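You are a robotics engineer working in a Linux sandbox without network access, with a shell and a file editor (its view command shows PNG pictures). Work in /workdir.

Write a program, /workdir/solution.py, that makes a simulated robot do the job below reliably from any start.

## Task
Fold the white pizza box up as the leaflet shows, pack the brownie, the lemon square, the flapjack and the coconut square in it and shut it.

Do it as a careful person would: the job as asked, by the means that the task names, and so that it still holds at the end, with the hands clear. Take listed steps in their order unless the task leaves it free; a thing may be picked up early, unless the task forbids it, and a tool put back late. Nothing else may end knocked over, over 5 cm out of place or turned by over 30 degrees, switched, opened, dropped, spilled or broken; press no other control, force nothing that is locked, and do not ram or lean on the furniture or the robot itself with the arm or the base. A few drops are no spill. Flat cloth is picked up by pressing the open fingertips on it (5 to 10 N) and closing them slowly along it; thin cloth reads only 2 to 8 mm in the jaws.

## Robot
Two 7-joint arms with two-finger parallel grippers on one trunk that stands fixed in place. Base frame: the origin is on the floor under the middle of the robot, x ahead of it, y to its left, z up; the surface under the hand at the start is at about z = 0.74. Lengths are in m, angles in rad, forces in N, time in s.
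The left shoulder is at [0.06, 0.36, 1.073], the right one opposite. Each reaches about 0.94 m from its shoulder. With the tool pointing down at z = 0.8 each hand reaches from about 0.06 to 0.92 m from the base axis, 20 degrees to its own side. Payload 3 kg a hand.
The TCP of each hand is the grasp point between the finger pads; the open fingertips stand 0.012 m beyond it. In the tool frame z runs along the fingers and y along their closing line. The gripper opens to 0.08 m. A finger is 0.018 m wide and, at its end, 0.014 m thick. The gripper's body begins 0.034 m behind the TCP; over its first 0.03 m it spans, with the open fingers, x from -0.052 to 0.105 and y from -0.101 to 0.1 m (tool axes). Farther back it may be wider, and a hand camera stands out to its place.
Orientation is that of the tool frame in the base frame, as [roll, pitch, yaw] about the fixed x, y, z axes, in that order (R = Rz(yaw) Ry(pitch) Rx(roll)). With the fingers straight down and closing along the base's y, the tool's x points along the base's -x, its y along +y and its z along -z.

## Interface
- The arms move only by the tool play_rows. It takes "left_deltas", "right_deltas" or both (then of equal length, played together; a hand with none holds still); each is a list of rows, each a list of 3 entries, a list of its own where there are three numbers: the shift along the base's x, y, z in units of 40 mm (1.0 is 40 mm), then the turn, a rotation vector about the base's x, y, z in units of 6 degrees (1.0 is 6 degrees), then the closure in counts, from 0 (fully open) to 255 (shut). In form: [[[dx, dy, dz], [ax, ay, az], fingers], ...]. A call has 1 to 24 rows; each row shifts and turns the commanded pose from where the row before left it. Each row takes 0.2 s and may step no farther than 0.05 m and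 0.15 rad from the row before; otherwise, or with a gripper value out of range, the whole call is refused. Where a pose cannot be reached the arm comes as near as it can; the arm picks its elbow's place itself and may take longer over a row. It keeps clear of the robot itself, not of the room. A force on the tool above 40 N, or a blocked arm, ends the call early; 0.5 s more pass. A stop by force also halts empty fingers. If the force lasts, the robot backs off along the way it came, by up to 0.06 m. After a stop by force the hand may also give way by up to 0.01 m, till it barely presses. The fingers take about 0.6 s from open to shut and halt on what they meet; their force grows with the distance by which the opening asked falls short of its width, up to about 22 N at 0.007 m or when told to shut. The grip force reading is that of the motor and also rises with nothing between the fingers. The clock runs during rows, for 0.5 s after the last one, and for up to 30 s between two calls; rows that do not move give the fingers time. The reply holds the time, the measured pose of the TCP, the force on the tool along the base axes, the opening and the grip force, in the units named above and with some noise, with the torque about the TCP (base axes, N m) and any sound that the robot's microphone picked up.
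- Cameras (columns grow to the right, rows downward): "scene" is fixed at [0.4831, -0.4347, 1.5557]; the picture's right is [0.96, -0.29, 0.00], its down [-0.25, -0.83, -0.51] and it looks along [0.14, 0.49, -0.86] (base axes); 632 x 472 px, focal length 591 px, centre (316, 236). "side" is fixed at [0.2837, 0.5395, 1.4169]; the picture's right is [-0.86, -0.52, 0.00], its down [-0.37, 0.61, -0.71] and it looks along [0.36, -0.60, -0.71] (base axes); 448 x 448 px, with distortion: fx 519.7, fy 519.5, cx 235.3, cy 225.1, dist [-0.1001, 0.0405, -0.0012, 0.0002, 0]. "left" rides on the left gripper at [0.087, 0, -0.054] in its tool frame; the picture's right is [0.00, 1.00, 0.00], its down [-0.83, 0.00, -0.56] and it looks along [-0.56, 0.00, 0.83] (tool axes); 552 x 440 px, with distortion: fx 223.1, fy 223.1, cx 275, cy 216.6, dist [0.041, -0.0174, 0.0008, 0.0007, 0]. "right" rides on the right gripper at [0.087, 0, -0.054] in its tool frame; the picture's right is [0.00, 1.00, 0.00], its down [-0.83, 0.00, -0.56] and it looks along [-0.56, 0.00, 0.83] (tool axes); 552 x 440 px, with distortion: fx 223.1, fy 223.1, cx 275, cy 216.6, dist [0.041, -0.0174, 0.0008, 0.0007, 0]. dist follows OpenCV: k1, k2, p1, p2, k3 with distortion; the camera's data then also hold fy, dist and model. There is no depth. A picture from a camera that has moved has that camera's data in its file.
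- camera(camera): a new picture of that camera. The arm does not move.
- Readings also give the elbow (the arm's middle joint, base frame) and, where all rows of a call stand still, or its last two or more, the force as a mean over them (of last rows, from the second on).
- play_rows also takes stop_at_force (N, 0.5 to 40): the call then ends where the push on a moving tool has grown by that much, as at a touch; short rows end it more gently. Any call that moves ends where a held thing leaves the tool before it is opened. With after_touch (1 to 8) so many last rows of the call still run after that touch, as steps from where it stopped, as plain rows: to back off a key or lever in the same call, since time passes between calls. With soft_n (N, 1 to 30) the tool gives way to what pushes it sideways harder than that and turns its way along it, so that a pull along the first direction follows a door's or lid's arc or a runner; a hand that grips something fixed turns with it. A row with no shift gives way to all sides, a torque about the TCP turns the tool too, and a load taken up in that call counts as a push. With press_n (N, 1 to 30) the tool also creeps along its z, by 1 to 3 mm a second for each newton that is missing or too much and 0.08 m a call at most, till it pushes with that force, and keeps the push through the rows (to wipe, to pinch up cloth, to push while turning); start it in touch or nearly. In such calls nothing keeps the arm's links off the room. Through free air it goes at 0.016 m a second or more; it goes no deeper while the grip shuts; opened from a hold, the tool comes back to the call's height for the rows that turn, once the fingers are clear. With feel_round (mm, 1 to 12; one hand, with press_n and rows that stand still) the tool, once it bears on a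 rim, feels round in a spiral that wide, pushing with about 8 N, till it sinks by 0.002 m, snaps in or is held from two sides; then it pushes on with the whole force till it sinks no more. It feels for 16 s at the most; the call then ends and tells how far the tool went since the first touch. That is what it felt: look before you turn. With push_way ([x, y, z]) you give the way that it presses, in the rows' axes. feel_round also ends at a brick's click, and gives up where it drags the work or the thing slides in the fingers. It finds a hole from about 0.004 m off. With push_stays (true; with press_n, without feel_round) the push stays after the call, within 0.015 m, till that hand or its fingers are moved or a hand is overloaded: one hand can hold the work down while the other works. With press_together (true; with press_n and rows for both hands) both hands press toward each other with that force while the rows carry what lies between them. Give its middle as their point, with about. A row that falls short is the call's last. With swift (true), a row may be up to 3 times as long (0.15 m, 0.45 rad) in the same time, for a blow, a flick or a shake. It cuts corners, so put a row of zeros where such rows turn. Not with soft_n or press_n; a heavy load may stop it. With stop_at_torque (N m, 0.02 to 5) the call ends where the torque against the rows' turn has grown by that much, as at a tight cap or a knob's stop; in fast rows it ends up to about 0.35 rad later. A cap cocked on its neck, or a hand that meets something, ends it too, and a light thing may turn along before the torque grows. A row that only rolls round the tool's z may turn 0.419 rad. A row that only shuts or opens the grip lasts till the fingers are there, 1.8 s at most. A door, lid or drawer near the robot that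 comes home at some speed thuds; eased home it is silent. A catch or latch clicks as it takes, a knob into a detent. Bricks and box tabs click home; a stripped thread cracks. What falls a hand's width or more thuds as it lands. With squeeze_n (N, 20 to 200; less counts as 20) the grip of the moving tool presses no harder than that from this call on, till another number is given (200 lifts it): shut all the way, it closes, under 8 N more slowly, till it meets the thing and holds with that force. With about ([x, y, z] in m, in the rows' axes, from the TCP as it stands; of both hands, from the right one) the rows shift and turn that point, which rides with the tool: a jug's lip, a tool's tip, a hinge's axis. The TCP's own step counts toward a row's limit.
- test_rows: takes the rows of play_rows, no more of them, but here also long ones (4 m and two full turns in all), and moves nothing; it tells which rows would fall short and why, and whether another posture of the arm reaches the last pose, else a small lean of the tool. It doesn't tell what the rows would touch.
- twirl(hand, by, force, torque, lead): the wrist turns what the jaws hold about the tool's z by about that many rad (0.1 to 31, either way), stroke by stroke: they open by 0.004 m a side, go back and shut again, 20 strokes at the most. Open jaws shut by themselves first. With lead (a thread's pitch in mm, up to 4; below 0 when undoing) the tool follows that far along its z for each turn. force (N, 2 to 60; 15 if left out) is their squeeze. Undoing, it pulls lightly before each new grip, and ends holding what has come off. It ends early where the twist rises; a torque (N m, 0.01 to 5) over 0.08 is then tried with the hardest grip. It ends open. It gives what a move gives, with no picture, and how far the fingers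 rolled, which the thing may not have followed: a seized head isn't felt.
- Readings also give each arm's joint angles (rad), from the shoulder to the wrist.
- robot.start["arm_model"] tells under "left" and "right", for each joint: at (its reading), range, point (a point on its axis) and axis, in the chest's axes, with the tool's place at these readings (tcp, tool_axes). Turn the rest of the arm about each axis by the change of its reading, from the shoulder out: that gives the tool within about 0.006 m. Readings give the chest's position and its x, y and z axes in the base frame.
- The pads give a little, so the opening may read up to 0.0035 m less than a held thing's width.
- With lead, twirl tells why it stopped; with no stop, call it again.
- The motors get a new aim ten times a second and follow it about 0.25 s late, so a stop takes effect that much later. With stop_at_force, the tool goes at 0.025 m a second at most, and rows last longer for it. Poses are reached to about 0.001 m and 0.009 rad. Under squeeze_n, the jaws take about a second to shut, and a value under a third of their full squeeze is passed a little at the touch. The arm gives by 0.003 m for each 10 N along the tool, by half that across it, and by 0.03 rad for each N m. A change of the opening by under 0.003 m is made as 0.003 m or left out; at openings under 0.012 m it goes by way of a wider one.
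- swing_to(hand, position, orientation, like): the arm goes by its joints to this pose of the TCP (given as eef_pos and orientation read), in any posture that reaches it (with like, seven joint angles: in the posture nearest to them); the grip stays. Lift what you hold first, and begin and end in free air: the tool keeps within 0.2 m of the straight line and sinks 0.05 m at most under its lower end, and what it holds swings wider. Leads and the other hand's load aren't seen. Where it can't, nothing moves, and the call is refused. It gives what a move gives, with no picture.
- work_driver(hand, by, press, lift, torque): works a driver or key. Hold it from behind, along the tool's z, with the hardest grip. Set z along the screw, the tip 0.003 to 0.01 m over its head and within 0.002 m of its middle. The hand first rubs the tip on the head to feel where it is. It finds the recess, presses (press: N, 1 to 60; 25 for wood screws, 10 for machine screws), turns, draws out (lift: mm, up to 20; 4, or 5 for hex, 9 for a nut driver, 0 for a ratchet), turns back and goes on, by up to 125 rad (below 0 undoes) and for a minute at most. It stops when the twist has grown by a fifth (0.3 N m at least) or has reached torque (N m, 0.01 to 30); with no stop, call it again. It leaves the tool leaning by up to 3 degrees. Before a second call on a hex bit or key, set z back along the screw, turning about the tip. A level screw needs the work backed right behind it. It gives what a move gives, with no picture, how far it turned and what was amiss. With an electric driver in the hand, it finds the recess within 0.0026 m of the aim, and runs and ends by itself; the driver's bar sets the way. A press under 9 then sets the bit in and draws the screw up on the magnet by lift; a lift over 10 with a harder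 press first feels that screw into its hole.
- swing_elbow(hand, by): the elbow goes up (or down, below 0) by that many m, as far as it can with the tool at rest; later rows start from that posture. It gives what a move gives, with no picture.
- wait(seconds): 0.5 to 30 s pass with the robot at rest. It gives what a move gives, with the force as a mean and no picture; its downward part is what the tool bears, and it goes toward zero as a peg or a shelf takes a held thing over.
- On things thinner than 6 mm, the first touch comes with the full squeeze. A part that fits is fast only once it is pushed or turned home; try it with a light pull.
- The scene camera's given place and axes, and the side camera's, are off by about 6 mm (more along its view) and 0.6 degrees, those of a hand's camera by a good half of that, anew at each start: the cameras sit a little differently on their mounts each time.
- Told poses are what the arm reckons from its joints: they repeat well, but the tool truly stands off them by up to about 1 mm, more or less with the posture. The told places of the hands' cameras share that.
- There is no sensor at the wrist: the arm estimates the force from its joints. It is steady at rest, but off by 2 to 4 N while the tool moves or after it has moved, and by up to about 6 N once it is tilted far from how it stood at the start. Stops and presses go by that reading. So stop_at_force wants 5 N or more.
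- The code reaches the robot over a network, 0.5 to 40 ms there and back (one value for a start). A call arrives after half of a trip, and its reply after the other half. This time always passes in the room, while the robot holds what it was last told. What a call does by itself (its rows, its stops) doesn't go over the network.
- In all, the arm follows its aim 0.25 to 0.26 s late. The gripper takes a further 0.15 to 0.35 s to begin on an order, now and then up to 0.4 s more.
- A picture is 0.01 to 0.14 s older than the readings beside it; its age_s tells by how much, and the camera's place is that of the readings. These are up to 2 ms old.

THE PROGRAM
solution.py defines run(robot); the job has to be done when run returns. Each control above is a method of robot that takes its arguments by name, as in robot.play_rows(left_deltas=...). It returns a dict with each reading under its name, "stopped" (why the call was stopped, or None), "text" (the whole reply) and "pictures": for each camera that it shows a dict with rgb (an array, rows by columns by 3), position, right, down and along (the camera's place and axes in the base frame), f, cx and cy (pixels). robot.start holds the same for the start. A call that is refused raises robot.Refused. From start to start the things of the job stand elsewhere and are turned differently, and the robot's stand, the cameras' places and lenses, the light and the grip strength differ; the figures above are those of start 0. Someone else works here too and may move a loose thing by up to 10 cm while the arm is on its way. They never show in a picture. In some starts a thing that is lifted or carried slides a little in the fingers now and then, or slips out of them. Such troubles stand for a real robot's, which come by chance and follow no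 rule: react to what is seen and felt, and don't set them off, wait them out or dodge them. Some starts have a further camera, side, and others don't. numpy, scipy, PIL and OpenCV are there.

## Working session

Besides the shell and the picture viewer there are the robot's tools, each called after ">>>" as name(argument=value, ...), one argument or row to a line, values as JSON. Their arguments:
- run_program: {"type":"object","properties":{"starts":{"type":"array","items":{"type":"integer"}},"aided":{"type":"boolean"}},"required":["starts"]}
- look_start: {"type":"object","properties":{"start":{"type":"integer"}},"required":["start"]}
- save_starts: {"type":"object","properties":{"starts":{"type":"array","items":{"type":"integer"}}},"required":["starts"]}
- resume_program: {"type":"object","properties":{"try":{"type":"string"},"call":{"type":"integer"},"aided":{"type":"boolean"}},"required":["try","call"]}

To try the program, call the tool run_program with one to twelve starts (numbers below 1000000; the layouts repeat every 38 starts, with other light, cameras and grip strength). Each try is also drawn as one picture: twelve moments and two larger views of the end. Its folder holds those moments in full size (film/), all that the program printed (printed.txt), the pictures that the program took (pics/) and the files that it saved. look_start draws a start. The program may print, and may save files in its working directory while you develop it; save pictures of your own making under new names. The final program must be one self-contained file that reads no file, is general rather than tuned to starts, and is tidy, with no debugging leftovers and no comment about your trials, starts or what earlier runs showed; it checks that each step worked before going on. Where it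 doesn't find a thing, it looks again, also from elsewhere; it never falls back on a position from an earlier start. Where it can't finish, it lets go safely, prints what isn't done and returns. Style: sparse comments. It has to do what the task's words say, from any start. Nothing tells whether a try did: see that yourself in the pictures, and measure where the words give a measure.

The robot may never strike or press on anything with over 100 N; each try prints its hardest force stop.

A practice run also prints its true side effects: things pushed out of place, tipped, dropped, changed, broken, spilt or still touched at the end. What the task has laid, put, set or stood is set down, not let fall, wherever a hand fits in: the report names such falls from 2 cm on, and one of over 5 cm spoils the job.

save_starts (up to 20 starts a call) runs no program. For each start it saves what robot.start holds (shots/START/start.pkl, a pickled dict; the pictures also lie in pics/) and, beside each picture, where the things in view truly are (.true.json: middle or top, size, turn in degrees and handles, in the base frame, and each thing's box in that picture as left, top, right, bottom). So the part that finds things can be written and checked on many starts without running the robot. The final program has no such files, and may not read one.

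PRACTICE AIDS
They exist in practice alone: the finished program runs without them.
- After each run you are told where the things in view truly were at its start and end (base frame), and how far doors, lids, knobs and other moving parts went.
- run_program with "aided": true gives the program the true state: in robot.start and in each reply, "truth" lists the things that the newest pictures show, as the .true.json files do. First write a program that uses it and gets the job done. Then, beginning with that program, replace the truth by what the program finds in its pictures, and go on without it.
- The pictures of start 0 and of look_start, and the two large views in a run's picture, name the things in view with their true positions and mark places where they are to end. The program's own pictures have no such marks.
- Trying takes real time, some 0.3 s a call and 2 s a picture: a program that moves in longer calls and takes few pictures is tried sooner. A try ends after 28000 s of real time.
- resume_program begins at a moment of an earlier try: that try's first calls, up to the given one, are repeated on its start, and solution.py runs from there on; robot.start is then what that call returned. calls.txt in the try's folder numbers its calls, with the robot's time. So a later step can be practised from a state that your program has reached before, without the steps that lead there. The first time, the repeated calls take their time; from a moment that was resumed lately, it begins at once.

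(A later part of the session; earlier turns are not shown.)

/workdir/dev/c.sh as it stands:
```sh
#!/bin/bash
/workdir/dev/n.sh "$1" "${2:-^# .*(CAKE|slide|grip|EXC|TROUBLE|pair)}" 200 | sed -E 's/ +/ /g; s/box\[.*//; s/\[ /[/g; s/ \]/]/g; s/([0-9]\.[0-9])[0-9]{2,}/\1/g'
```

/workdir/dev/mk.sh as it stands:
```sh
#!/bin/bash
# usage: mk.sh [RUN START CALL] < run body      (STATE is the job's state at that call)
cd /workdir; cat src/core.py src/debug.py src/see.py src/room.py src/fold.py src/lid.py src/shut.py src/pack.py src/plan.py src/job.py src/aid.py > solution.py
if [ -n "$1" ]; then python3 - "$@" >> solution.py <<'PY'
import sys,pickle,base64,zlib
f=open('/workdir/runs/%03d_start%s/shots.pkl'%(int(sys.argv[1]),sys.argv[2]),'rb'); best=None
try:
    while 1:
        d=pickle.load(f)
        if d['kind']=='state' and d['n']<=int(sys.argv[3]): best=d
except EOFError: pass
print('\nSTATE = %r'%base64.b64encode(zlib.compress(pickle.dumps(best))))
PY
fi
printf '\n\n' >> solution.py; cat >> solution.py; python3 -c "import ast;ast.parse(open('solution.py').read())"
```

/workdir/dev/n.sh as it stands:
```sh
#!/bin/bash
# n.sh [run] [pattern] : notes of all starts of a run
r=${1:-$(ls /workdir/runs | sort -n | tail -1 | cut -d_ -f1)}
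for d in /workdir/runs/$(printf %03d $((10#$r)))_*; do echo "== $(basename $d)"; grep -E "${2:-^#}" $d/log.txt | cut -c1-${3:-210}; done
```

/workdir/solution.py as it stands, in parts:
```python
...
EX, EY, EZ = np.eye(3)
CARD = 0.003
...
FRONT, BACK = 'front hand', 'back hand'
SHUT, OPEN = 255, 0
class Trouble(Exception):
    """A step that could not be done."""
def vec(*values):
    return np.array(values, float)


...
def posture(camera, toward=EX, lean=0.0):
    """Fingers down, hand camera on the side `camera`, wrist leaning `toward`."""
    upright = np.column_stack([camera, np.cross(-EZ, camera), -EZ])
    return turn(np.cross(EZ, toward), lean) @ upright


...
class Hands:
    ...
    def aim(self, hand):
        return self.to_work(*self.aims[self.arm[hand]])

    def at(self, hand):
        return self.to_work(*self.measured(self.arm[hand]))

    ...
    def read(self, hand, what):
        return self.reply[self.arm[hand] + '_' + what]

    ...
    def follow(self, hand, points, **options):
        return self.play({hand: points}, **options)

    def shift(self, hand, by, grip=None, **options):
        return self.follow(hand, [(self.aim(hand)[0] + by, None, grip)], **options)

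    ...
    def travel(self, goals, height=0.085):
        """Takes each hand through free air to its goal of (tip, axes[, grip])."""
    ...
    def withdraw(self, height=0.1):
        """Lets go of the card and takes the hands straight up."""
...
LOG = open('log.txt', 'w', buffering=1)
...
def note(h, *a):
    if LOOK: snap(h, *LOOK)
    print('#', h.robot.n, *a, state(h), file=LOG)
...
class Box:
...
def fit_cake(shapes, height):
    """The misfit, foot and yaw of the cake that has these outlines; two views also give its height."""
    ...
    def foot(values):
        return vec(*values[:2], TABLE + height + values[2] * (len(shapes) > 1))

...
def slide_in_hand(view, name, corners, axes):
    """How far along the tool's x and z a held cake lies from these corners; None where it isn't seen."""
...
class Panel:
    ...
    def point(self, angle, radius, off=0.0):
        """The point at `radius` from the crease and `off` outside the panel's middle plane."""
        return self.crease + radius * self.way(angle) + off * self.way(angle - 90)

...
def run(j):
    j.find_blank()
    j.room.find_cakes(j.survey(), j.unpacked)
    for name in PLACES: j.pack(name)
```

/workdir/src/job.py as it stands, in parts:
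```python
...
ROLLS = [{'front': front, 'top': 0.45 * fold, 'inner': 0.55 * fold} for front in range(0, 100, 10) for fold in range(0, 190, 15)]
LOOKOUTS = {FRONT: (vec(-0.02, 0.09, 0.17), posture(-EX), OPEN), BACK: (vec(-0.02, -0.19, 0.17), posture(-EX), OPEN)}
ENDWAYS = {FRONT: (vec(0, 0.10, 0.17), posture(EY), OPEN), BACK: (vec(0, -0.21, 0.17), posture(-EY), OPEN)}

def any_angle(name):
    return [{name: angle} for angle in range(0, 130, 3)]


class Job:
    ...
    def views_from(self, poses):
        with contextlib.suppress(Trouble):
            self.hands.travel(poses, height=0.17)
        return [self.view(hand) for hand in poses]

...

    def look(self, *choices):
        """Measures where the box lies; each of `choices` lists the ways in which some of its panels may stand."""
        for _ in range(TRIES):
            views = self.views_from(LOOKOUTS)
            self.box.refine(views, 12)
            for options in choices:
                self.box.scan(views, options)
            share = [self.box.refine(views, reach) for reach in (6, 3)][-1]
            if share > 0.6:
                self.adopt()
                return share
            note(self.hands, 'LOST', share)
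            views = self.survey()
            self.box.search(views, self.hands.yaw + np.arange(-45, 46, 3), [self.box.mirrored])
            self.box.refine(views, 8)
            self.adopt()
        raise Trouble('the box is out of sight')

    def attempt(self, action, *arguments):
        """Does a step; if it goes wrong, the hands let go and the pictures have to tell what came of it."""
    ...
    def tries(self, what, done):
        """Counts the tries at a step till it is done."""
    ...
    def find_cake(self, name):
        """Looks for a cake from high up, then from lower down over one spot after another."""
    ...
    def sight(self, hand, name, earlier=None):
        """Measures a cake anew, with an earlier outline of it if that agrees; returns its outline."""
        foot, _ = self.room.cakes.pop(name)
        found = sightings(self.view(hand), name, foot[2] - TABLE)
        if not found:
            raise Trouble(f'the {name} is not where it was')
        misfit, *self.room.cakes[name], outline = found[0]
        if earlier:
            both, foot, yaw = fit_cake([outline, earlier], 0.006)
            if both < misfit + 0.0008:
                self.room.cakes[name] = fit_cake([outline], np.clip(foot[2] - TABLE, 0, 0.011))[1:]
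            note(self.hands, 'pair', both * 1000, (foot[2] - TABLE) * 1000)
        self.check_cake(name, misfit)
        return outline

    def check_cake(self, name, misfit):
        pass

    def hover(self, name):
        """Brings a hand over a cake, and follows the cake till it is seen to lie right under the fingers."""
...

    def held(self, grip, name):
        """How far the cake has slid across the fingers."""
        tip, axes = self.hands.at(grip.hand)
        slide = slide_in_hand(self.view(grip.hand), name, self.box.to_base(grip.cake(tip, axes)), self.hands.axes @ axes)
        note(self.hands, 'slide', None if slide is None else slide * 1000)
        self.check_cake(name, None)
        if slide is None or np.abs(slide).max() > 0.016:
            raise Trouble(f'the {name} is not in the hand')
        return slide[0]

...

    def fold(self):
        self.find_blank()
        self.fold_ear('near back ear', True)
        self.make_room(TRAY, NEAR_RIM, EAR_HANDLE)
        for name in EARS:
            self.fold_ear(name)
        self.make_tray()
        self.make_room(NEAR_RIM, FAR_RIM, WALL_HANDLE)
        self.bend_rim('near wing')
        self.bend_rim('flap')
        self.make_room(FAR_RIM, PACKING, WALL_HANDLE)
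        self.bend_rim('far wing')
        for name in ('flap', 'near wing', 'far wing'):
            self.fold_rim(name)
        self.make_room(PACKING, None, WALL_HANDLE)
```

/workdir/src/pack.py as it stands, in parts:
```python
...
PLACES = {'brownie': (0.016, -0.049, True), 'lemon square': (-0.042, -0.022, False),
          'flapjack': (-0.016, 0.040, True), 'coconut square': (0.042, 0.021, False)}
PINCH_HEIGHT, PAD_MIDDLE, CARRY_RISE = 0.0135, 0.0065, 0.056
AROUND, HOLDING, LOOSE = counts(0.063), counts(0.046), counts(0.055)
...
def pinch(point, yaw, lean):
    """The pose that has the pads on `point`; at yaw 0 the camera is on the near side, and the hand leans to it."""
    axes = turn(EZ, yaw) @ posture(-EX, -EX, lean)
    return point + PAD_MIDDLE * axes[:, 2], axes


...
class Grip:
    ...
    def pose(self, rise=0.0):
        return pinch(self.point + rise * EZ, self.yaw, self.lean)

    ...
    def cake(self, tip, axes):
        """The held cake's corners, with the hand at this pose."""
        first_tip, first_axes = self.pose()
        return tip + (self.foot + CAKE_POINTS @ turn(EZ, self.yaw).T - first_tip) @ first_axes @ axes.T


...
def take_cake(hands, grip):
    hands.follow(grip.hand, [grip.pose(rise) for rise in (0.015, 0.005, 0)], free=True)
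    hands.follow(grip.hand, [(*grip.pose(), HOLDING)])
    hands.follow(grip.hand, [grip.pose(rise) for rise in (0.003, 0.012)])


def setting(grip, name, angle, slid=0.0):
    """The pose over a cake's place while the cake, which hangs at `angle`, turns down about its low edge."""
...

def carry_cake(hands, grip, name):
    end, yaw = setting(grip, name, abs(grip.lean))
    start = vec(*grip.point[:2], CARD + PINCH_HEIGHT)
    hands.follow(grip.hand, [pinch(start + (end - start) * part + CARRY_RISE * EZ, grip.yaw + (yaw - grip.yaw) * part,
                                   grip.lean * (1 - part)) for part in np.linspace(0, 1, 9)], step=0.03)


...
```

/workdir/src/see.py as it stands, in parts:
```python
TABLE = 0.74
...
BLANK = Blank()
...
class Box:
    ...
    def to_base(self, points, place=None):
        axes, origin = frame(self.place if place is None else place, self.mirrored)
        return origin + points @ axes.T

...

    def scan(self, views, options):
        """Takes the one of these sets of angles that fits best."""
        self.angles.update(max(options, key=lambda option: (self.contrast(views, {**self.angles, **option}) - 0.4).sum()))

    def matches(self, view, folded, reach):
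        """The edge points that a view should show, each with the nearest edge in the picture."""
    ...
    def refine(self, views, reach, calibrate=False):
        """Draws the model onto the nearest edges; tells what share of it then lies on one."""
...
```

```bash
cd /workdir && python3 - <<'EOF'
s=open('/workdir/src/job.py').read()
a=s.index("    def held(self"); b=s.index("    def fold(self")
s=s[:a]+'''    def held(self, grip, name, view):
        """How far the cake has slid across the fingers."""
        tip, axes = self.hands.at(grip.hand)
        slide = slide_in_hand(view, name, self.box.to_base(grip.cake(tip, axes)), self.hands.axes @ axes)
        note(self.hands, 'slide', None if slide is None else slide * 1000)
        self.check_cake(name, None)
        if slide is None or abs(slide[0]) > 0.03 or slide[1] > 0.02:
            raise Trouble(f'the {name} is not in the hand')
        return slide[0] - np.clip(slide[0], -0.003, 0.003)

    def move_cake(self, name):
        hands, grip = self.hands, self.hover(name)
        note(hands, 'grip', name, grip.hand, round(grip.yaw), grip.lean)
        del self.room.cakes[name]
        try:
            take_cake(hands, grip)
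            self.held(grip, name, self.view(grip.hand))
            carry_cake(hands, grip, name)
            view = self.view(grip.hand)
            slid, in_place = self.held(grip, name, view), self.box.still_there(view)
            if in_place:
                set_cake_down(hands, grip, name, slid)
            else:
                put_cake_back(hands, grip, name)
        finally:
            let_cake_go(hands, grip.hand)
        if not in_place:
            raise Trouble('the box has been moved')
        self.room.cakes[name] = self.box.to_base(vec(*PLACES[name][:2], CARD)), 0.0
        self.sight(grip.hand, name)

    def pack(self, name):
        def packed():
            if name not in self.room.cakes:
                self.find_cake(name)
            return np.linalg.norm(self.cake(name)[0][:2] - PLACES[name][:2]) < 0.008

        for _ in self.tries(f'the {name} is not in its place in the box', packed):
            try:
                self.move_cake(name)
            except Trouble as trouble:
                note(self.hands, 'TROUBLE', trouble)
                self.room.cakes.pop(name, None)
                self.hands.withdraw()
                self.look()
        self.unpacked.remove(name)

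    def shut(self):
        angles = self.box.angles
        self.look()
        for _ in self.tries('the lid does not stay raised', lambda: angles['back'] + angles['lid'] > 30):
            self.attempt(raise_lid)
            angles.update(back=42, lid=2)
            self.look(LIDS, any_angle('flap'), poses=OVERLOOKS)
        for _ in self.tries('the lid does not stay shut', lambda: angles['back'] + angles['lid'] > 175):
            self.attempt(shut_lid)
            angles.update(back=90, lid=90, flap=88)
            self.look(LIDS, poses=OVERLOOKS)
            break

'''+s[b:]
s=s.replace('''                self.room.cakes[name] = fit_cake([outline], np.clip(foot[2] - TABLE, 0, 0.011))[1:]
''','''                self.room.cakes[name] = fit_cake([outline], np.clip(foot[2] - TABLE - 0.0015, 0, 0.010))[1:]
''')
s=s.replace('''    def look(self, *choices):''','''    def look(self, *choices, poses=LOOKOUTS):''').replace('''            views = self.views_from(LOOKOUTS)
            self.box.refine(views, 12)''','''            views = self.views_from(poses)
            self.box.refine(views, 12)''')
s=s.replace("            self.hands.travel(poses, height=0.17)\n","            self.hands.travel(poses, height=min(0.27, *(pose[0][2] for pose in poses.values())))\n")
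s=s.replace("ENDWAYS =","OVERLOOKS = {FRONT: (vec(-0.06, 0.11, 0.27), posture(-EX), OPEN), BACK: (vec(-0.06, -0.17, 0.27), posture(-EX), OPEN)}\nENDWAYS =")
s=s.replace("LOOKOUTS = {","LIDS = [{'back': back, 'lid': lid} for back in range(0, 95, 6) for lid in range(0, 95, 6) if back >= lid - 6]\nLOOKOUTS = {",1)
s+='''        for name in PLACES:
            self.pack(name)
        self.shut()
'''
open('/workdir/src/job.py','w').write(s)
s=open('/workdir/src/pack.py').read()
a=s.index("def carry_cake")
s=s[:a]+'''def flight(grip, name):
    """The poses that take a cake over the wall."""
    end, yaw = setting(grip, name, abs(grip.lean))
    start = vec(*grip.point[:2], CARD + PINCH_HEIGHT)
    return [pinch(start + (end - start) * part + CARRY_RISE * EZ, grip.yaw + (yaw - grip.yaw) * part, grip.lean * (1 - part))
            for part in np.linspace(0, 1, 9)]


def carry_cake(hands, grip, name):
    try:
        hands.follow(grip.hand, flight(grip, name), step=0.03)
    except Trouble:
        put_cake_back(hands, grip, name)
        raise


def put_cake_back(hands, grip, name):
    path, here = flight(grip, name), hands.at(grip.hand)[0]
    reached = np.argmin([np.linalg.norm(tip - here) for tip, _ in path])
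    hands.follow(grip.hand, path[reached::-1] + [grip.pose(rise) for rise in (0.02, 0.005, 0)], step=0.03)


def set_cake_down(hands, grip, name, slid):
    tilt = abs(grip.lean)
    over, yaw = setting(grip, name, tilt, slid)
    path = [pinch(over + part * CARRY_RISE * EZ, yaw, 0) for part in (1, 0.6, 0.25, 0.08)]
    hands.follow(grip.hand, path + [pinch(*setting(grip, name, angle, slid), 0) for angle in np.linspace(tilt, 0, 2 + int(tilt / 8))])


def let_cake_go(hands, hand):
    hands.shift(hand, np.zeros(3), LOOSE)
    hands.follow(hand, [(vec(*hands.aim(hand)[0][:2], 0.075),)], step=0.02, free=True)
'''
open('/workdir/src/pack.py','w').write(s)
s=open('/workdir/src/see.py').read()
s=s.replace('''    def scan(self, views, options):''','''    def still_there(self, view):
        expected, (_, picked, *_) = self.matches(view, BLANK.fold(self.angles), 6)
        print('# there', len(picked), expected, file=LOG)
        return len(picked) >= 0.0 * expected

    def scan(self, views, options):''')
open('/workdir/src/see.py','w').write(s)
EOF
dev/mk.sh <<'EOF'
@guarded
def run(j):
    j.fold()
EOF
python3 -m pyflakes solution.py 2>/dev/null | head; tail -5 src/job.py
```

```text
            self.fold_rim(name)
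        self.make_room(PACKING, None, WALL_HANDLE)
        for name in PLACES:
            self.pack(name)
        self.shut()
```

>>> run_program(
  starts=[21,4,28,2,41,47],
  aided=true,
)

```text
start 21: the program ran to its end; ended at 542 s after 350 calls; force stops 0; side effects: none; picture: runs/071_start21/film.png
truly, at the start (base frame, m): white pizza box middle [0.559, -0.015, 0.742], turned 177.0 degrees; brownie middle [0.766, -0.078, 0.759], turned -96.0 degrees; white pizza box inside top [0.558, -0.017, 0.743], turned 177.0 degrees; lemon square middle [0.76, -0.16, 0.759], turned -92.0 degrees; flapjack middle [0.753, -0.242, 0.759], turned -98.0 degrees; coconut square middle [0.747, -0.323, 0.759], turned -94.0 degrees; white pizza box lid flap middle [0.541, -0.332, 0.741], turned to -0.0 degrees (shut 90.0, open 0.0); white pizza box lid middle [0.547, -0.231, 0.741], turned to 0.1 degrees (shut 90.0, open 0.0); blue lolly stick middle [0.563, 0.227, 0.797], turned -90.0 degrees; white pizza box right lid wing middle [0.451, -0.229, 0.741], turned to 0.0 degrees (shut 90.0, open 0.0); white pizza box right front ear middle [0.459, 0.103, 0.742], turned to 0.0 degrees (shut 90.0, open 0.0); white pizza box front wall middle [0.565, 0.096, 0.742], turned to 0.0 degrees (shut 90.0, open 0.0); white pizza box right side middle [0.453, -0.009, 0.742], turned to -0.0 degrees (shut 90.0, open 0.0); white pizza box wall top middle [0.566, 0.123, 0.742], turned to 0.0 degrees (shut 90.0, open 0.0); white pizza box left lid wing middle [0.642, -0.239, 0.741], turned to 0.0 degrees (shut 90.0, open 0.0); white pizza box inner wall middle [0.568, 0.15, 0.742], turned to 0.0 degrees (shut 90.0, open 0.0)
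truly, at the end (base frame, m): white pizza box middle [0.542, -0.107, 0.741], turned 180.0 degrees; white pizza box inside top [0.542, -0.108, 0.743], turned 180.0 degrees; lemon square middle [0.5, -0.128, 0.754], turned -90.0 degrees; flapjack middle [0.527, -0.068, 0.754], turned -1.0 degrees; coconut square middle [0.583, -0.086, 0.754], turned -91.0 degrees; white pizza box wall top middle [0.543, -0.023, 0.79], turned to 78.7 degrees (shut 90.0, open 0.0); white pizza box lid flap middle [0.542, -0.031, 0.776], turned to 88.9 degrees (shut 90.0, open 0.0); white pizza box right front ear middle [0.49, -0.023, 0.766], turned to 89.6 degrees (shut 90.0, open 0.0); white pizza box lid middle [0.542, -0.114, 0.793], turned to 90.4 degrees (shut 90.0, open 0.0); white pizza box inner wall middle [0.542, -0.027, 0.767], turned to 100.3 degrees (shut 90.0, open 0.0); white pizza box front wall middle [0.543, -0.02, 0.766], turned to 89.5 degrees (shut 90.0, open 0.0); white pizza box right back ear middle [0.487, -0.189, 0.766], turned to 90.5 degrees (shut 90.0, open 0.0); white pizza box right lid wing middle [0.465, -0.109, 0.774], turned to 89.3 degrees (shut 90.0, open 0.0); white pizza box back wall middle [0.542, -0.194, 0.766], turned to 87.5 degrees (shut 90.0, open 0.0); white pizza box right side middle [0.46, -0.106, 0.766], turned to 88.9 degrees (shut 90.0, open 0.0); white pizza box left front ear middle [0.595, -0.023, 0.766], turned to 89.6 degrees (shut 90.0, open 0.0)
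truly, parts that move: white pizza box lid flap turns from 90 (shut) to 0 (open) degrees: -0 at the start, -0.1 to 107.3 on the way, 88.9 at the end; white pizza box lid turns from 90 (shut) to 0 (open) degrees: 0.1 at the start, -5.7 to 90.4 on the way, 90.4 at the end; white pizza box right lid wing turns from 90 (shut) to 0 (open) degrees: 0 at the start, -0.1 to 171.6 on the way, 89.3 at the end; white pizza box right front ear turns from 90 (shut) to 0 (open) degrees: 0 at the start, 0 to 161.6 on the way, 89.6 at the end; white pizza box front wall turns from 90 (shut) to 0 (open) degrees: 0 at the start, -0.1 to 90.6 on the way, 89.5 at the end; white pizza box right side turns from 90 (shut) to 0 (open) degrees: -0 at the start, -0.2 to 92 on the way, 88.9 at the end; white pizza box wall top turns from 90 (shut) to 0 (open) degrees: 0 at the start, 0 to 81.1 on the way, 78.7 at the end; white pizza box left lid wing turns from 90 (shut) to 0 (open) degrees: 0 at the start, 0 to 171.6 on the way, 94.7 at the end

start 4: the program ran to its end; ended at 439 s after 311 calls; force stops 1, the hardest at 40 N; side effects: none; picture: runs/071_start4/film.png
truly, at the start (base frame, m): white pizza box middle [0.633, 0.098, 0.741], turned 148.0 degrees; brownie middle [0.84, 0.051, 0.759], turned -90.0 degrees; white pizza box inside top [0.632, 0.097, 0.743], turned 148.0 degrees; lemon square middle [0.842, -0.03, 0.759], turned -86.0 degrees; flapjack middle [0.844, -0.112, 0.759], turned -92.0 degrees; coconut square middle [0.847, -0.194, 0.759], turned -88.0 degrees; blue lolly stick middle [0.613, 0.327, 0.797], turned -90.0 degrees; purple lolly stick middle [0.688, 0.327, 0.797], turned -90.0 degrees; orange lolly stick middle [0.613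, 0.403, 0.797], turned -90.0 degrees; yellow lolly stick middle [0.688, 0.403, 0.797], turned -90.0 degrees; green lolly stick middle [0.763, 0.327, 0.797], turned -90.0 degrees; stick holder middle [0.688, 0.365, 0.769], turned -90.0 degrees; white pizza box right front ear middle [0.605, 0.25, 0.741], turned to -0.0 degrees (shut 90.0, open 0.0); white pizza box left lid wing middle [0.596, -0.138, 0.741], turned to 0.0 degrees (shut 90.0, open 0.0); red lolly stick middle [0.763, 0.403, 0.797], turned -90.0 degrees; white pizza box front wall middle [0.693, 0.192, 0.741], turned to -0.0 degrees (shut 90.0, open 0.0)
truly, at the end (base frame, m): white pizza box middle [0.594, -0.015, 0.741], turned 180.0 degrees; brownie middle [0.612, -0.062, 0.754], turned -180.0 degrees; white pizza box inside top [0.594, -0.017, 0.743], turned 180.0 degrees; lemon square middle [0.545, -0.035, 0.754], turned -90.0 degrees; flapjack middle [0.844, -0.112, 0.759], turned -92.0 degrees; coconut square middle [0.847, -0.194, 0.759], turned -88.0 degrees; blue lolly stick middle [0.613, 0.327, 0.797], turned -90.0 degrees; purple lolly stick middle [0.688, 0.327, 0.797], turned -90.0 degrees; orange lolly stick middle [0.613, 0.403, 0.797], turned -90.0 degrees; yellow lolly stick middle [0.688, 0.403, 0.797], turned -90.0 degrees; green lolly stick middle [0.763, 0.327, 0.797], turned -90.0 degrees; white pizza box lid flap middle [0.594, -0.323, 0.758], turned to 60.2 degrees (shut 90.0, open 0.0); stick holder middle [0.688, 0.365, 0.769], turned -90.0 degrees; white pizza box left lid wing middle [0.67, -0.235, 0.761], turned to 93.2 degrees (shut 90.0, open 0.0); white pizza box right lid wing middle [0.519, -0.235, 0.761], turned to 95.1 degrees (shut 90.0, open 0.0); red lolly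 stick middle [0.763, 0.403, 0.797], turned -90.0 degrees
truly, parts that move: white pizza box right front ear turns from 90 (shut) to 0 (open) degrees: -0 at the start, -0 to 160.4 on the way, 89.9 at the end; white pizza box left lid wing turns from 90 (shut) to 0 (open) degrees: 0 at the start, -0.5 to 168.6 on the way, 93.2 at the end; white pizza box front wall turns from 90 (shut) to 0 (open) degrees: -0 at the start, -0.1 to 90.6 on the way, 89.6 at the end; white pizza box wall top turns from 90 (shut) to 0 (open) degrees: -0 at the start, -0 to 80.2 on the way, 77.8 at the end; white pizza box inner wall turns from 90 (shut) to 0 (open) degrees: -0 at the start, -0 to 136.6 on the way, 101.1 at the end; white pizza box lid turns from 90 (shut) to 0 (open) degrees: -0 at the start, -23.1 to 1.6 on the way, -2.4 at the end; white pizza box right lid wing turns from 90 (shut) to 0 (open) degrees: 0 at the start, 0 to 172 on the way, 95.1 at the end; white pizza box back wall turns from 90 (shut) to 0 (open) degrees: -0 at the start, -12.4 to 3.4 on the way, 1.9 at the end
<run_path>.Trouble: the lemon square is not in its place in the box

start 28: the program ran to its end; ended at 253 s after 148 calls; force stops 3, the hardest at 40 N; side effects: none; picture: runs/071_start28/film.png
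truly, at the start (base frame, m): white pizza box middle [0.6, -0.016, 0.742], turned -6.0 degrees; brownie middle [0.791, 0.114, 0.759], turned -93.0 degrees; white pizza box inside top [0.601, -0.015, 0.743], turned -6.0 degrees; lemon square middle [0.789, 0.032, 0.759], turned -89.0 degrees; flapjack middle [0.787, -0.05, 0.759], turned -95.0 degrees; coconut square middle [0.785, -0.132, 0.759], turned -91.0 degrees; purple lolly stick middle [0.638, 0.327, 0.797], turned -90.0 degrees; blue lolly stick middle [0.563, 0.327, 0.797], turned -90.0 degrees; green lolly stick middle [0.713, 0.327, 0.797], turned -90.0 degrees; yellow lolly stick middle [0.638, 0.403, 0.797], turned -90.0 degrees; orange lolly stick middle [0.563, 0.403, 0.797], turned -90.0 degrees; stick holder middle [0.638, 0.365, 0.769], turned -90.0 degrees; red lolly stick middle [0.713, 0.403, 0.797], turned -90.0 degrees; white pizza box lid middle [0.625, 0.199, 0.744], turned to 1.1 degrees (shut 90.0, open 0.0); white pizza box lid flap middle [0.636, 0.299, 0.748], turned to 0.0 degrees (shut 90.0, open 0.0); white pizza box left lid wing middle [0.53, 0.212, 0.745], turned to -0.0 degrees (shut 90.0, open 0.0)
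truly, at the end (base frame, m): white pizza box middle [0.473, -0.183, 0.742], turned -25.0 degrees; brownie middle [0.791, 0.114, 0.759], turned -93.0 degrees; white pizza box inside top [0.473, -0.182, 0.743], turned -25.0 degrees; lemon square middle [0.789, 0.032, 0.759], turned -89.0 degrees; flapjack middle [0.787, -0.05, 0.759], turned -95.0 degrees; coconut square middle [0.785, -0.132, 0.759], turned -91.0 degrees; white pizza box inner wall middle [0.43, -0.276, 0.801], turned to 76.7 degrees (shut 90.0, open 0.0); white pizza box wall top middle [0.423, -0.291, 0.782], turned to 9.1 degrees (shut 90.0, open 0.0); white pizza box right front ear middle [0.503, -0.29, 0.778], turned to 88.3 degrees (shut 90.0, open 0.0); white pizza box front wall middle [0.43, -0.276, 0.76], turned to 51.6 degrees (shut 90.0, open 0.0); white pizza box left front ear middle [0.372, -0.229, 0.778], turned to 89.0 degrees (shut 90.0, open 0.0); white pizza box lid middle [0.564, 0.013, 0.741], turned to 0.0 degrees (shut 90.0, open 0.0); white pizza box left back ear middle [0.442, -0.073, 0.777], turned to 81.9 degrees (shut 90.0, open 0.0); white pizza box left lid wing middle [0.479, 0.056, 0.742], turned to 0.5 degrees (shut 90.0, open 0.0); white pizza box right side middle [0.56, -0.224, 0.761], turned to 53.6 degrees (shut 90.0, open 0.0); white pizza box back wall middle [0.519, -0.083, 0.742], turned to -0.0 degrees (shut 90.0, open 0.0)
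truly, parts that move: white pizza box lid turns from 90 (shut) to 0 (open) degrees: 1.1 at the start, -0.3 to 1.1 on the way, 0 at the end; white pizza box lid flap turns from 90 (shut) to 0 (open) degrees: 0 at the start, 0 to 1.1 on the way, 1.1 at the end; white pizza box left lid wing turns from 90 (shut) to 0 (open) degrees: -0 at the start, -0 to 0.5 on the way, 0.5 at the end; white pizza box front wall turns from 90 (shut) to 0 (open) degrees: 0.3 at the start, -0.2 to 90.1 on the way, 51.6 at the end; white pizza box wall top turns from 90 (shut) to 0 (open) degrees: 0.1 at the start, 0.1 to 22.3 on the way, 9.1 at the end; white pizza box inner wall turns from 90 (shut) to 0 (open) degrees: 0.1 at the start, 0.1 to 134.3 on the way, 76.7 at the end; white pizza box right lid wing turns from 90 (shut) to 0 (open) degrees: -0 at the start, -0 to 0.5 on the way, 0.5 at the end; white pizza box back wall turns from 90 (shut) to 0 (open) degrees: 0.6 at the start, -0.2 to 10.6 on the way, -0 at the end
<run_path>.Trouble: the front wall does not stay rolled in

start 2: the program ran to its end; ended at 434 s after 389 calls; force stops 1, the hardest at 41 N; side effects: none; picture: runs/071_start2/film.png
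truly, at the start (base frame, m): white pizza box middle [0.686, 0.015, 0.741], turned -168.0 degrees; brownie middle [0.896, 0.128, 0.759], turned -95.0 degrees; white pizza box inside top [0.687, 0.013, 0.743], turned -168.0 degrees; lemon square middle [0.89, 0.046, 0.759], turned -92.0 degrees; flapjack middle [0.885, -0.036, 0.759], turned -97.0 degrees; coconut square middle [0.879, -0.118, 0.759], turned -93.0 degrees; blue lolly stick middle [0.663, 0.327, 0.797], turned -90.0 degrees; white pizza box inner wall middle [0.653, 0.177, 0.741], turned to 0.0 degrees (shut 90.0, open 0.0); white pizza box right front ear middle [0.561, 0.104, 0.741], turned to -0.0 degrees (shut 90.0, open 0.0); white pizza box wall top middle [0.659, 0.15, 0.741], turned to -0.0 degrees (shut 90.0, open 0.0); purple lolly stick middle [0.738, 0.327, 0.797], turned -90.0 degrees; white pizza box front wall middle [0.664, 0.123, 0.741], turned to -0.0 degrees (shut 90.0, open 0.0); orange lolly stick middle [0.663, 0.403, 0.797], turned -90.0 degrees; white pizza box right back ear middle [0.605, -0.114, 0.741], turned to 0.0 degrees (shut 90.0, open 0.0); white pizza box right lid wing middle [0.637, -0.219, 0.741], turned to 0.0 degrees (shut 90.0, open 0.0); stick holder middle [0.738, 0.365, 0.769], turned -90.0 degrees
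truly, at the end (base frame, m): white pizza box middle [0.648, 0.01, 0.741], turned -172.0 degrees; brownie middle [0.672, -0.035, 0.754], turned -172.0 degrees; white pizza box inside top [0.648, 0.008, 0.743], turned -172.0 degrees; lemon square middle [0.89, 0.046, 0.759], turned -92.0 degrees; flapjack middle [0.885, -0.036, 0.759], turned -97.0 degrees; coconut square middle [0.879, -0.118, 0.759], turned -93.0 degrees; white pizza box wall top middle [0.636, 0.092, 0.79], turned to 80.4 degrees (shut 90.0, open 0.0); white pizza box left front ear middle [0.688, 0.1, 0.766], turned to 89.9 degrees (shut 90.0, open 0.0); white pizza box inner wall middle [0.637, 0.089, 0.767], turned to 98.6 degrees (shut 90.0, open 0.0); white pizza box front wall middle [0.636, 0.096, 0.766], turned to 89.5 degrees (shut 90.0, open 0.0); white pizza box right front ear middle [0.584, 0.085, 0.766], turned to 89.6 degrees (shut 90.0, open 0.0); white pizza box left side middle [0.729, 0.021, 0.766], turned to 88.6 degrees (shut 90.0, open 0.0); white pizza box right side middle [0.567, -0.002, 0.766], turned to 88.7 degrees (shut 90.0, open 0.0); blue lolly stick middle [0.663, 0.327, 0.797], turned -90.0 degrees; purple lolly stick middle [0.738, 0.327, 0.797], turned -90.0 degrees; white pizza box left back ear middle [0.714, -0.066, 0.766], turned to 87.7 degrees (shut 90.0, open 0.0)
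truly, parts that move: white pizza box inner wall turns from 90 (shut) to 0 (open) degrees: 0 at the start, 0 to 137.6 on the way, 98.6 at the end; white pizza box right front ear turns from 90 (shut) to 0 (open) degrees: -0 at the start, -0 to 162.5 on the way, 89.6 at the end; white pizza box wall top turns from 90 (shut) to 0 (open) degrees: -0 at the start, -0 to 80.8 on the way, 80.4 at the end; white pizza box front wall turns from 90 (shut) to 0 (open) degrees: -0 at the start, -0.1 to 90.6 on the way, 89.5 at the end; white pizza box right back ear turns from 90 (shut) to 0 (open) degrees: 0 at the start, 0 to 166.9 on the way, 85 at the end; white pizza box right lid wing turns from 90 (shut) to 0 (open) degrees: 0 at the start, -0.1 to 170 on the way, 95.9 at the end; white pizza box lid flap turns from 90 (shut) to 0 (open) degrees: 0 at the start, -0.1 to 110.2 on the way, 59 at the end; white pizza box lid turns from 90 (shut) to 0 (open) degrees: 0 at the start, -8.3 to 1.4 on the way, -0 at the end
<run_path>.Trouble: the lemon square is not in its place in the box

start 41: the program ran to its end; ended at 200 s after 120 calls; force stops 0; side effects: none; picture: runs/071_start41/film.png
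truly, at the start (base frame, m): white pizza box middle [0.629, -0.181, 0.742], turned 172.0 degrees; brownie middle [0.816, -0.061, 0.759], turned -87.0 degrees; white pizza box inside top [0.629, -0.183, 0.743], turned 172.0 degrees; lemon square middle [0.823, -0.142, 0.759], turned -83.0 degrees; flapjack middle [0.83, -0.224, 0.759], turned -88.0 degrees; coconut square middle [0.836, -0.306, 0.759], turned -85.0 degrees; white pizza box right lid wing middle [0.505, -0.386, 0.741], turned to 0.0 degrees (shut 90.0, open 0.0); blue lolly stick middle [0.613, 0.227, 0.797], turned -90.0 degrees; white pizza box right back ear middle [0.51, -0.276, 0.742], turned to -0.0 degrees (shut 90.0, open 0.0); white pizza box right front ear middle [0.539, -0.056, 0.742], turned to 0.0 degrees (shut 90.0, open 0.0); white pizza box lid middle [0.6, -0.396, 0.741], turned to 0.1 degrees (shut 90.0, open 0.0); white pizza box back wall middle [0.614, -0.291, 0.742], turned to -0.1 degrees (shut 90.0, open 0.0); white pizza box lid flap middle [0.587, -0.496, 0.741], turned to -0.0 degrees (shut 90.0, open 0.0); white pizza box inner wall middle [0.651, -0.018, 0.742], turned to 0.0 degrees (shut 90.0, open 0.0); purple lolly stick middle [0.688, 0.227, 0.797], turned -90.0 degrees; white pizza box wall top middle [0.647, -0.044, 0.742], turned to 0.0 degrees (shut 90.0, open 0.0)
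truly, at the end (base frame, m): white pizza box middle [0.66, -0.096, 0.742], turned -174.0 degrees; brownie middle [0.816, -0.061, 0.759], turned -87.0 degrees; white pizza box inside top [0.66, -0.098, 0.743], turned -174.0 degrees; lemon square middle [0.823, -0.142, 0.759], turned -83.0 degrees; flapjack middle [0.83, -0.224, 0.759], turned -88.0 degrees; coconut square middle [0.836, -0.306, 0.759], turned -85.0 degrees; white pizza box left front ear middle [0.724, -0.005, 0.778], turned to 87.9 degrees (shut 90.0, open 0.0); white pizza box right back ear middle [0.594, -0.186, 0.777], turned to 89.9 degrees (shut 90.0, open 0.0); white pizza box left back ear middle [0.742, -0.17, 0.777], turned to 92.6 degrees (shut 90.0, open 0.0); white pizza box left side middle [0.756, -0.086, 0.761], turned to 52.6 degrees (shut 90.0, open 0.0); white pizza box back wall middle [0.671, -0.206, 0.742], turned to -0.1 degrees (shut 90.0, open 0.0); white pizza box lid middle [0.682, -0.311, 0.741], turned to 0.1 degrees (shut 90.0, open 0.0); white pizza box right lid wing middle [0.587, -0.324, 0.742], turned to 0.3 degrees (shut 90.0, open 0.0); white pizza box left lid wing middle [0.777, -0.305, 0.742], turned to 0.3 degrees (shut 90.0, open 0.0); white pizza box front wall middle [0.649, 0.014, 0.742], turned to 0.1 degrees (shut 90.0, open 0.0); white pizza box wall top middle [0.646, 0.042, 0.742], turned to 0.2 degrees (shut 90.0, open 0.0)
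truly, parts that move: white pizza box right lid wing turns from 90 (shut) to 0 (open) degrees: 0 at the start, 0 to 0.3 on the way, 0.3 at the end; white pizza box right back ear turns from 90 (shut) to 0 (open) degrees: -0 at the start, -0 to 166.4 on the way, 89.9 at the end; white pizza box right front ear turns from 90 (shut) to 0 (open) degrees: 0 at the start, 0 to 161.4 on the way, 87.7 at the end; white pizza box lid turns from 90 (shut) to 0 (open) degrees: 0.1 at the start, 0 to 0.2 on the way, 0.1 at the end; white pizza box back wall turns from 90 (shut) to 0 (open) degrees: -0.1 at the start, -0.1 to 0 on the way, -0.1 at the end; white pizza box lid flap turns from 90 (shut) to 0 (open) degrees: -0 at the start, -0 to 0.1 on the way, 0.1 at the end; white pizza box inner wall turns from 90 (shut) to 0 (open) degrees: 0 at the start, 0 to 0 on the way, -0 at the end; white pizza box wall top turns from 90 (shut) to 0 (open) degrees: 0 at the start, 0 to 0.2 on the way, 0.2 at the end
<run_path>.Trouble: the front wall does not stay rolled in

start 47: the program ran to its end; ended at 230 s after 129 calls; force stops 0; side effects: none; picture: runs/071_start47/film.png
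truly, at the start (base frame, m): white pizza box middle [0.596, -0.155, 0.741], turned 157.0 degrees; brownie middle [0.793, 0.022, 0.759], turned -92.0 degrees; white pizza box inside top [0.595, -0.156, 0.743], turned 157.0 degrees; lemon square middle [0.793, -0.06, 0.759], turned -88.0 degrees; flapjack middle [0.793, -0.142, 0.759], turned -93.0 degrees; coconut square middle [0.793, -0.224, 0.759], turned -89.0 degrees; blue lolly stick middle [0.563, 0.227, 0.797], turned -90.0 degrees; purple lolly stick middle [0.638, 0.227, 0.797], turned -90.0 degrees; orange lolly stick middle [0.563, 0.303, 0.797], turned -90.0 degrees; yellow lolly stick middle [0.638, 0.303, 0.797], turned -90.0 degrees; stick holder middle [0.638, 0.265, 0.769], turned -90.0 degrees; green lolly stick middle [0.713, 0.227, 0.797], turned -90.0 degrees; white pizza box right front ear middle [0.541, -0.01, 0.741], turned to -0.0 degrees (shut 90.0, open 0.0); red lolly stick middle [0.713, 0.303, 0.797], turned -90.0 degrees; white pizza box left lid wing middle [0.6, -0.394, 0.741], turned to 0.0 degrees (shut 90.0, open 0.0); white pizza box lid middle [0.513, -0.354, 0.741], turned to 0.0 degrees (shut 90.0, open 0.0)
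truly, at the end (base frame, m): white pizza box middle [0.586, -0.144, 0.742], turned -172.0 degrees; brownie middle [0.793, 0.022, 0.759], turned -92.0 degrees; white pizza box inside top [0.586, -0.145, 0.743], turned -172.0 degrees; lemon square middle [0.793, -0.06, 0.759], turned -88.0 degrees; flapjack middle [0.793, -0.142, 0.759], turned -93.0 degrees; coconut square middle [0.793, -0.224, 0.759], turned -89.0 degrees; white pizza box left front ear middle [0.646, -0.051, 0.778], turned to 88.3 degrees (shut 90.0, open 0.0); white pizza box right front ear middle [0.47, -0.075, 0.771], turned to 89.1 degrees (shut 90.0, open 0.0); white pizza box front wall middle [0.571, -0.034, 0.742], turned to 0.1 degrees (shut 90.0, open 0.0); white pizza box lid middle [0.616, -0.358, 0.741], turned to 0.0 degrees (shut 90.0, open 0.0); white pizza box wall top middle [0.567, -0.007, 0.742], turned to 0.3 degrees (shut 90.0, open 0.0); white pizza box inner wall middle [0.563, 0.02, 0.742], turned to -0.0 degrees (shut 90.0, open 0.0); white pizza box back wall middle [0.601, -0.254, 0.742], turned to -0.0 degrees (shut 90.0, open 0.0); white pizza box right lid wing middle [0.521, -0.374, 0.742], turned to 0.4 degrees (shut 90.0, open 0.0); white pizza box left back ear middle [0.671, -0.215, 0.777], turned to 92.6 degrees (shut 90.0, open 0.0); white pizza box right back ear middle [0.493, -0.241, 0.769], turned to 89.7 degrees (shut 90.0, open 0.0)
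truly, parts that move: white pizza box right front ear turns from 90 (shut) to 0 (open) degrees: -0 at the start, -0 to 162.2 on the way, 89.1 at the end; white pizza box left lid wing turns from 90 (shut) to 0 (open) degrees: 0 at the start, 0 to 0.4 on the way, 0.4 at the end; white pizza box lid turns from 90 (shut) to 0 (open) degrees: 0 at the start, 0 to 0.2 on the way, 0 at the end; white pizza box left back ear turns from 90 (shut) to 0 (open) degrees: 0 at the start, 0 to 164.8 on the way, 92.6 at the end; white pizza box back wall turns from 90 (shut) to 0 (open) degrees: -0 at the start, -0.2 to -0 on the way, -0 at the end; white pizza box front wall turns from 90 (shut) to 0 (open) degrees: -0 at the start, -0.1 to 0.1 on the way, 0.1 at the end; white pizza box wall top turns from 90 (shut) to 0 (open) degrees: -0 at the start, -0 to 0.4 on the way, 0.3 at the end; white pizza box inner wall turns from 90 (shut) to 0 (open) degrees: 0 at the start, 0 to 0 on the way, -0 at the end
<run_path>.Trouble: the front wall does not stay rolled in
```

```bash
cd /workdir; dev/c.sh "" '^# .*(clicks|blocked|EXC|LOST|TROUBLE|there|LOOK ..back)' | cut -c1-200
```

```text
== 071_start2
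# 106 clicks 2 
# there 31 33
# 255 TROUBLE the brownie is not where it was 
# 289 TROUBLE a cake is out of reach 
# 319 TROUBLE a cake is out of reach 
# 349 TROUBLE a cake is out of reach 
# 379 TROUBLE a cake is out of reach 
# EXC [('1678', 'run'), ('1600', 'fold'), ('1561', 'pack'), ('1401', 'tries')] <run_path>.Trouble: the lemon square is not in its place in the box
== 071_start21
# 112 clicks 2 
# 146 TROUBLE bend_rim left hand out of reach, approached as far as the arm can: row 9 (row 9: the arm would meet the other arm; short by 0.0 m and 0.0 rad) 
# there 66 68
# there 50 68
# 262 TROUBLE the lemon square is not where it was 
# there 17 36
# there 25 27
# 328 LOOK ['back', 'flap'] 503s share 0.84 err [0.2 1.2 -0.3] {'lid': '6/-0', 'far wing': '90/95', 'back': '33/38'} [15 31 138] [4 -9 126]
# 350 LOOK ['back'] 542s share 0.70 err [-2.9 1.2 -0.1] {'far wing': '90/95', 'near back ear': '84/90'} [16 31 138] [4 -34 140]
== 071_start28
# 92 TROUBLE make_tray left hand out of reach, approached as far as the arm can: row 1 (row 1: the arm would meet the other arm; short by 0.0 m and 0.0 rad) 
# 101 LOST 0.2 
# 114 TROUBLE make_tray stopped in row 2 (left hand): the force on the tool passed its limit at 40 N (the readings are from after the stop); the commanded pose is now the measured one 
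# 127 TROUBLE make_tray stopped in row 2 (left hand): the force on the tool passed its limit at 40 N (the readings are from after the stop); the commanded pose is now the measured one 
# 140 TROUBLE make_tray stopped in row 15 (left hand): the force on the tool passed its limit at 40 N (the readings are from after the stop); the commanded pose is now the measured one 
# EXC [('1678', 'run'), ('1590', 'fold'), ('1436', 'make_tray'), ('1401', 'tries')] <run_path>.Trouble: the front wall does not stay rolled in
== 071_start4
# 112 clicks 2 
# there 28 29
# there 63 66
# 271 TROUBLE the lemon square is not where it was 
# 283 TROUBLE the lemon square is not where it was 
# 292 TROUBLE a cake is out of reach 
# 304 TROUBLE the lemon square is not where it was 
# EXC [('1678', 'run'), ('1600', 'fold'), ('1561', 'pack'), ('1401', 'tries')] <run_path>.Trouble: the lemon square is not in its place in the box
== 071_start41
# 74 TROUBLE make_tray left hand out of reach, approached as far as the arm can: row 7 (row 7: the arm would meet the other arm; short by 0.0 m and 0.0 rad) 
# 94 TROUBLE make_tray right hand out of reach, approached as far as the arm can: row 5 (row 5: the arm would meet the other arm; short by 0.0 m and 0.0 rad) 
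# 101 LOST 0.3 
# 109 TROUBLE make_tray left hand out of reach, approached as far as the arm can: row 11 (row 11: the arm is stretched; short by 0.01 m and 0.0 rad) 
# 115 TROUBLE make_tray left hand out of reach, approached as far as the arm can: row 11 (row 11: the arm is stretched; short by 0.0 m and 0.07 rad) 
# EXC [('1678', 'run'), ('1590', 'fold'), ('1436', 'make_tray'), ('1401', 'tries')] <run_path>.Trouble: the front wall does not stay rolled in
== 071_start47
# 16 TROUBLE fold_ear right hand out of reach, approached as far as the arm can: row 3 (row 3: the arm would meet the other arm; short by 0.0 m and 0.0 rad) 
# 78 TROUBLE make_tray left hand out of reach, approached as far as the arm can: row 6 (row 6: the arm would meet the other arm; short by 0.0 m and 0.0 rad) 
# 92 TROUBLE make_tray left hand out of reach, approached as far as the arm can: row 6 (row 6: the arm would meet the other arm; short by 0.0 m and 0.0 rad) 
# 107 TROUBLE make_tray left hand out of reach, approached as far as the arm can: row 6 (row 6: the arm would meet the other arm; short by 0.0 m and 0.0 rad) 
# 122 TROUBLE make_tray left hand out of reach, approached as far as the arm can: row 6 (row 6: the arm would meet the other arm; short by 0.0 m and 0.0 rad) 
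# EXC [('1678', 'run'), ('1590', 'fold'), ('1436', 'make_tray'), ('1401', 'tries')] <run_path>.Trouble: the front wall does not stay rolled in
```

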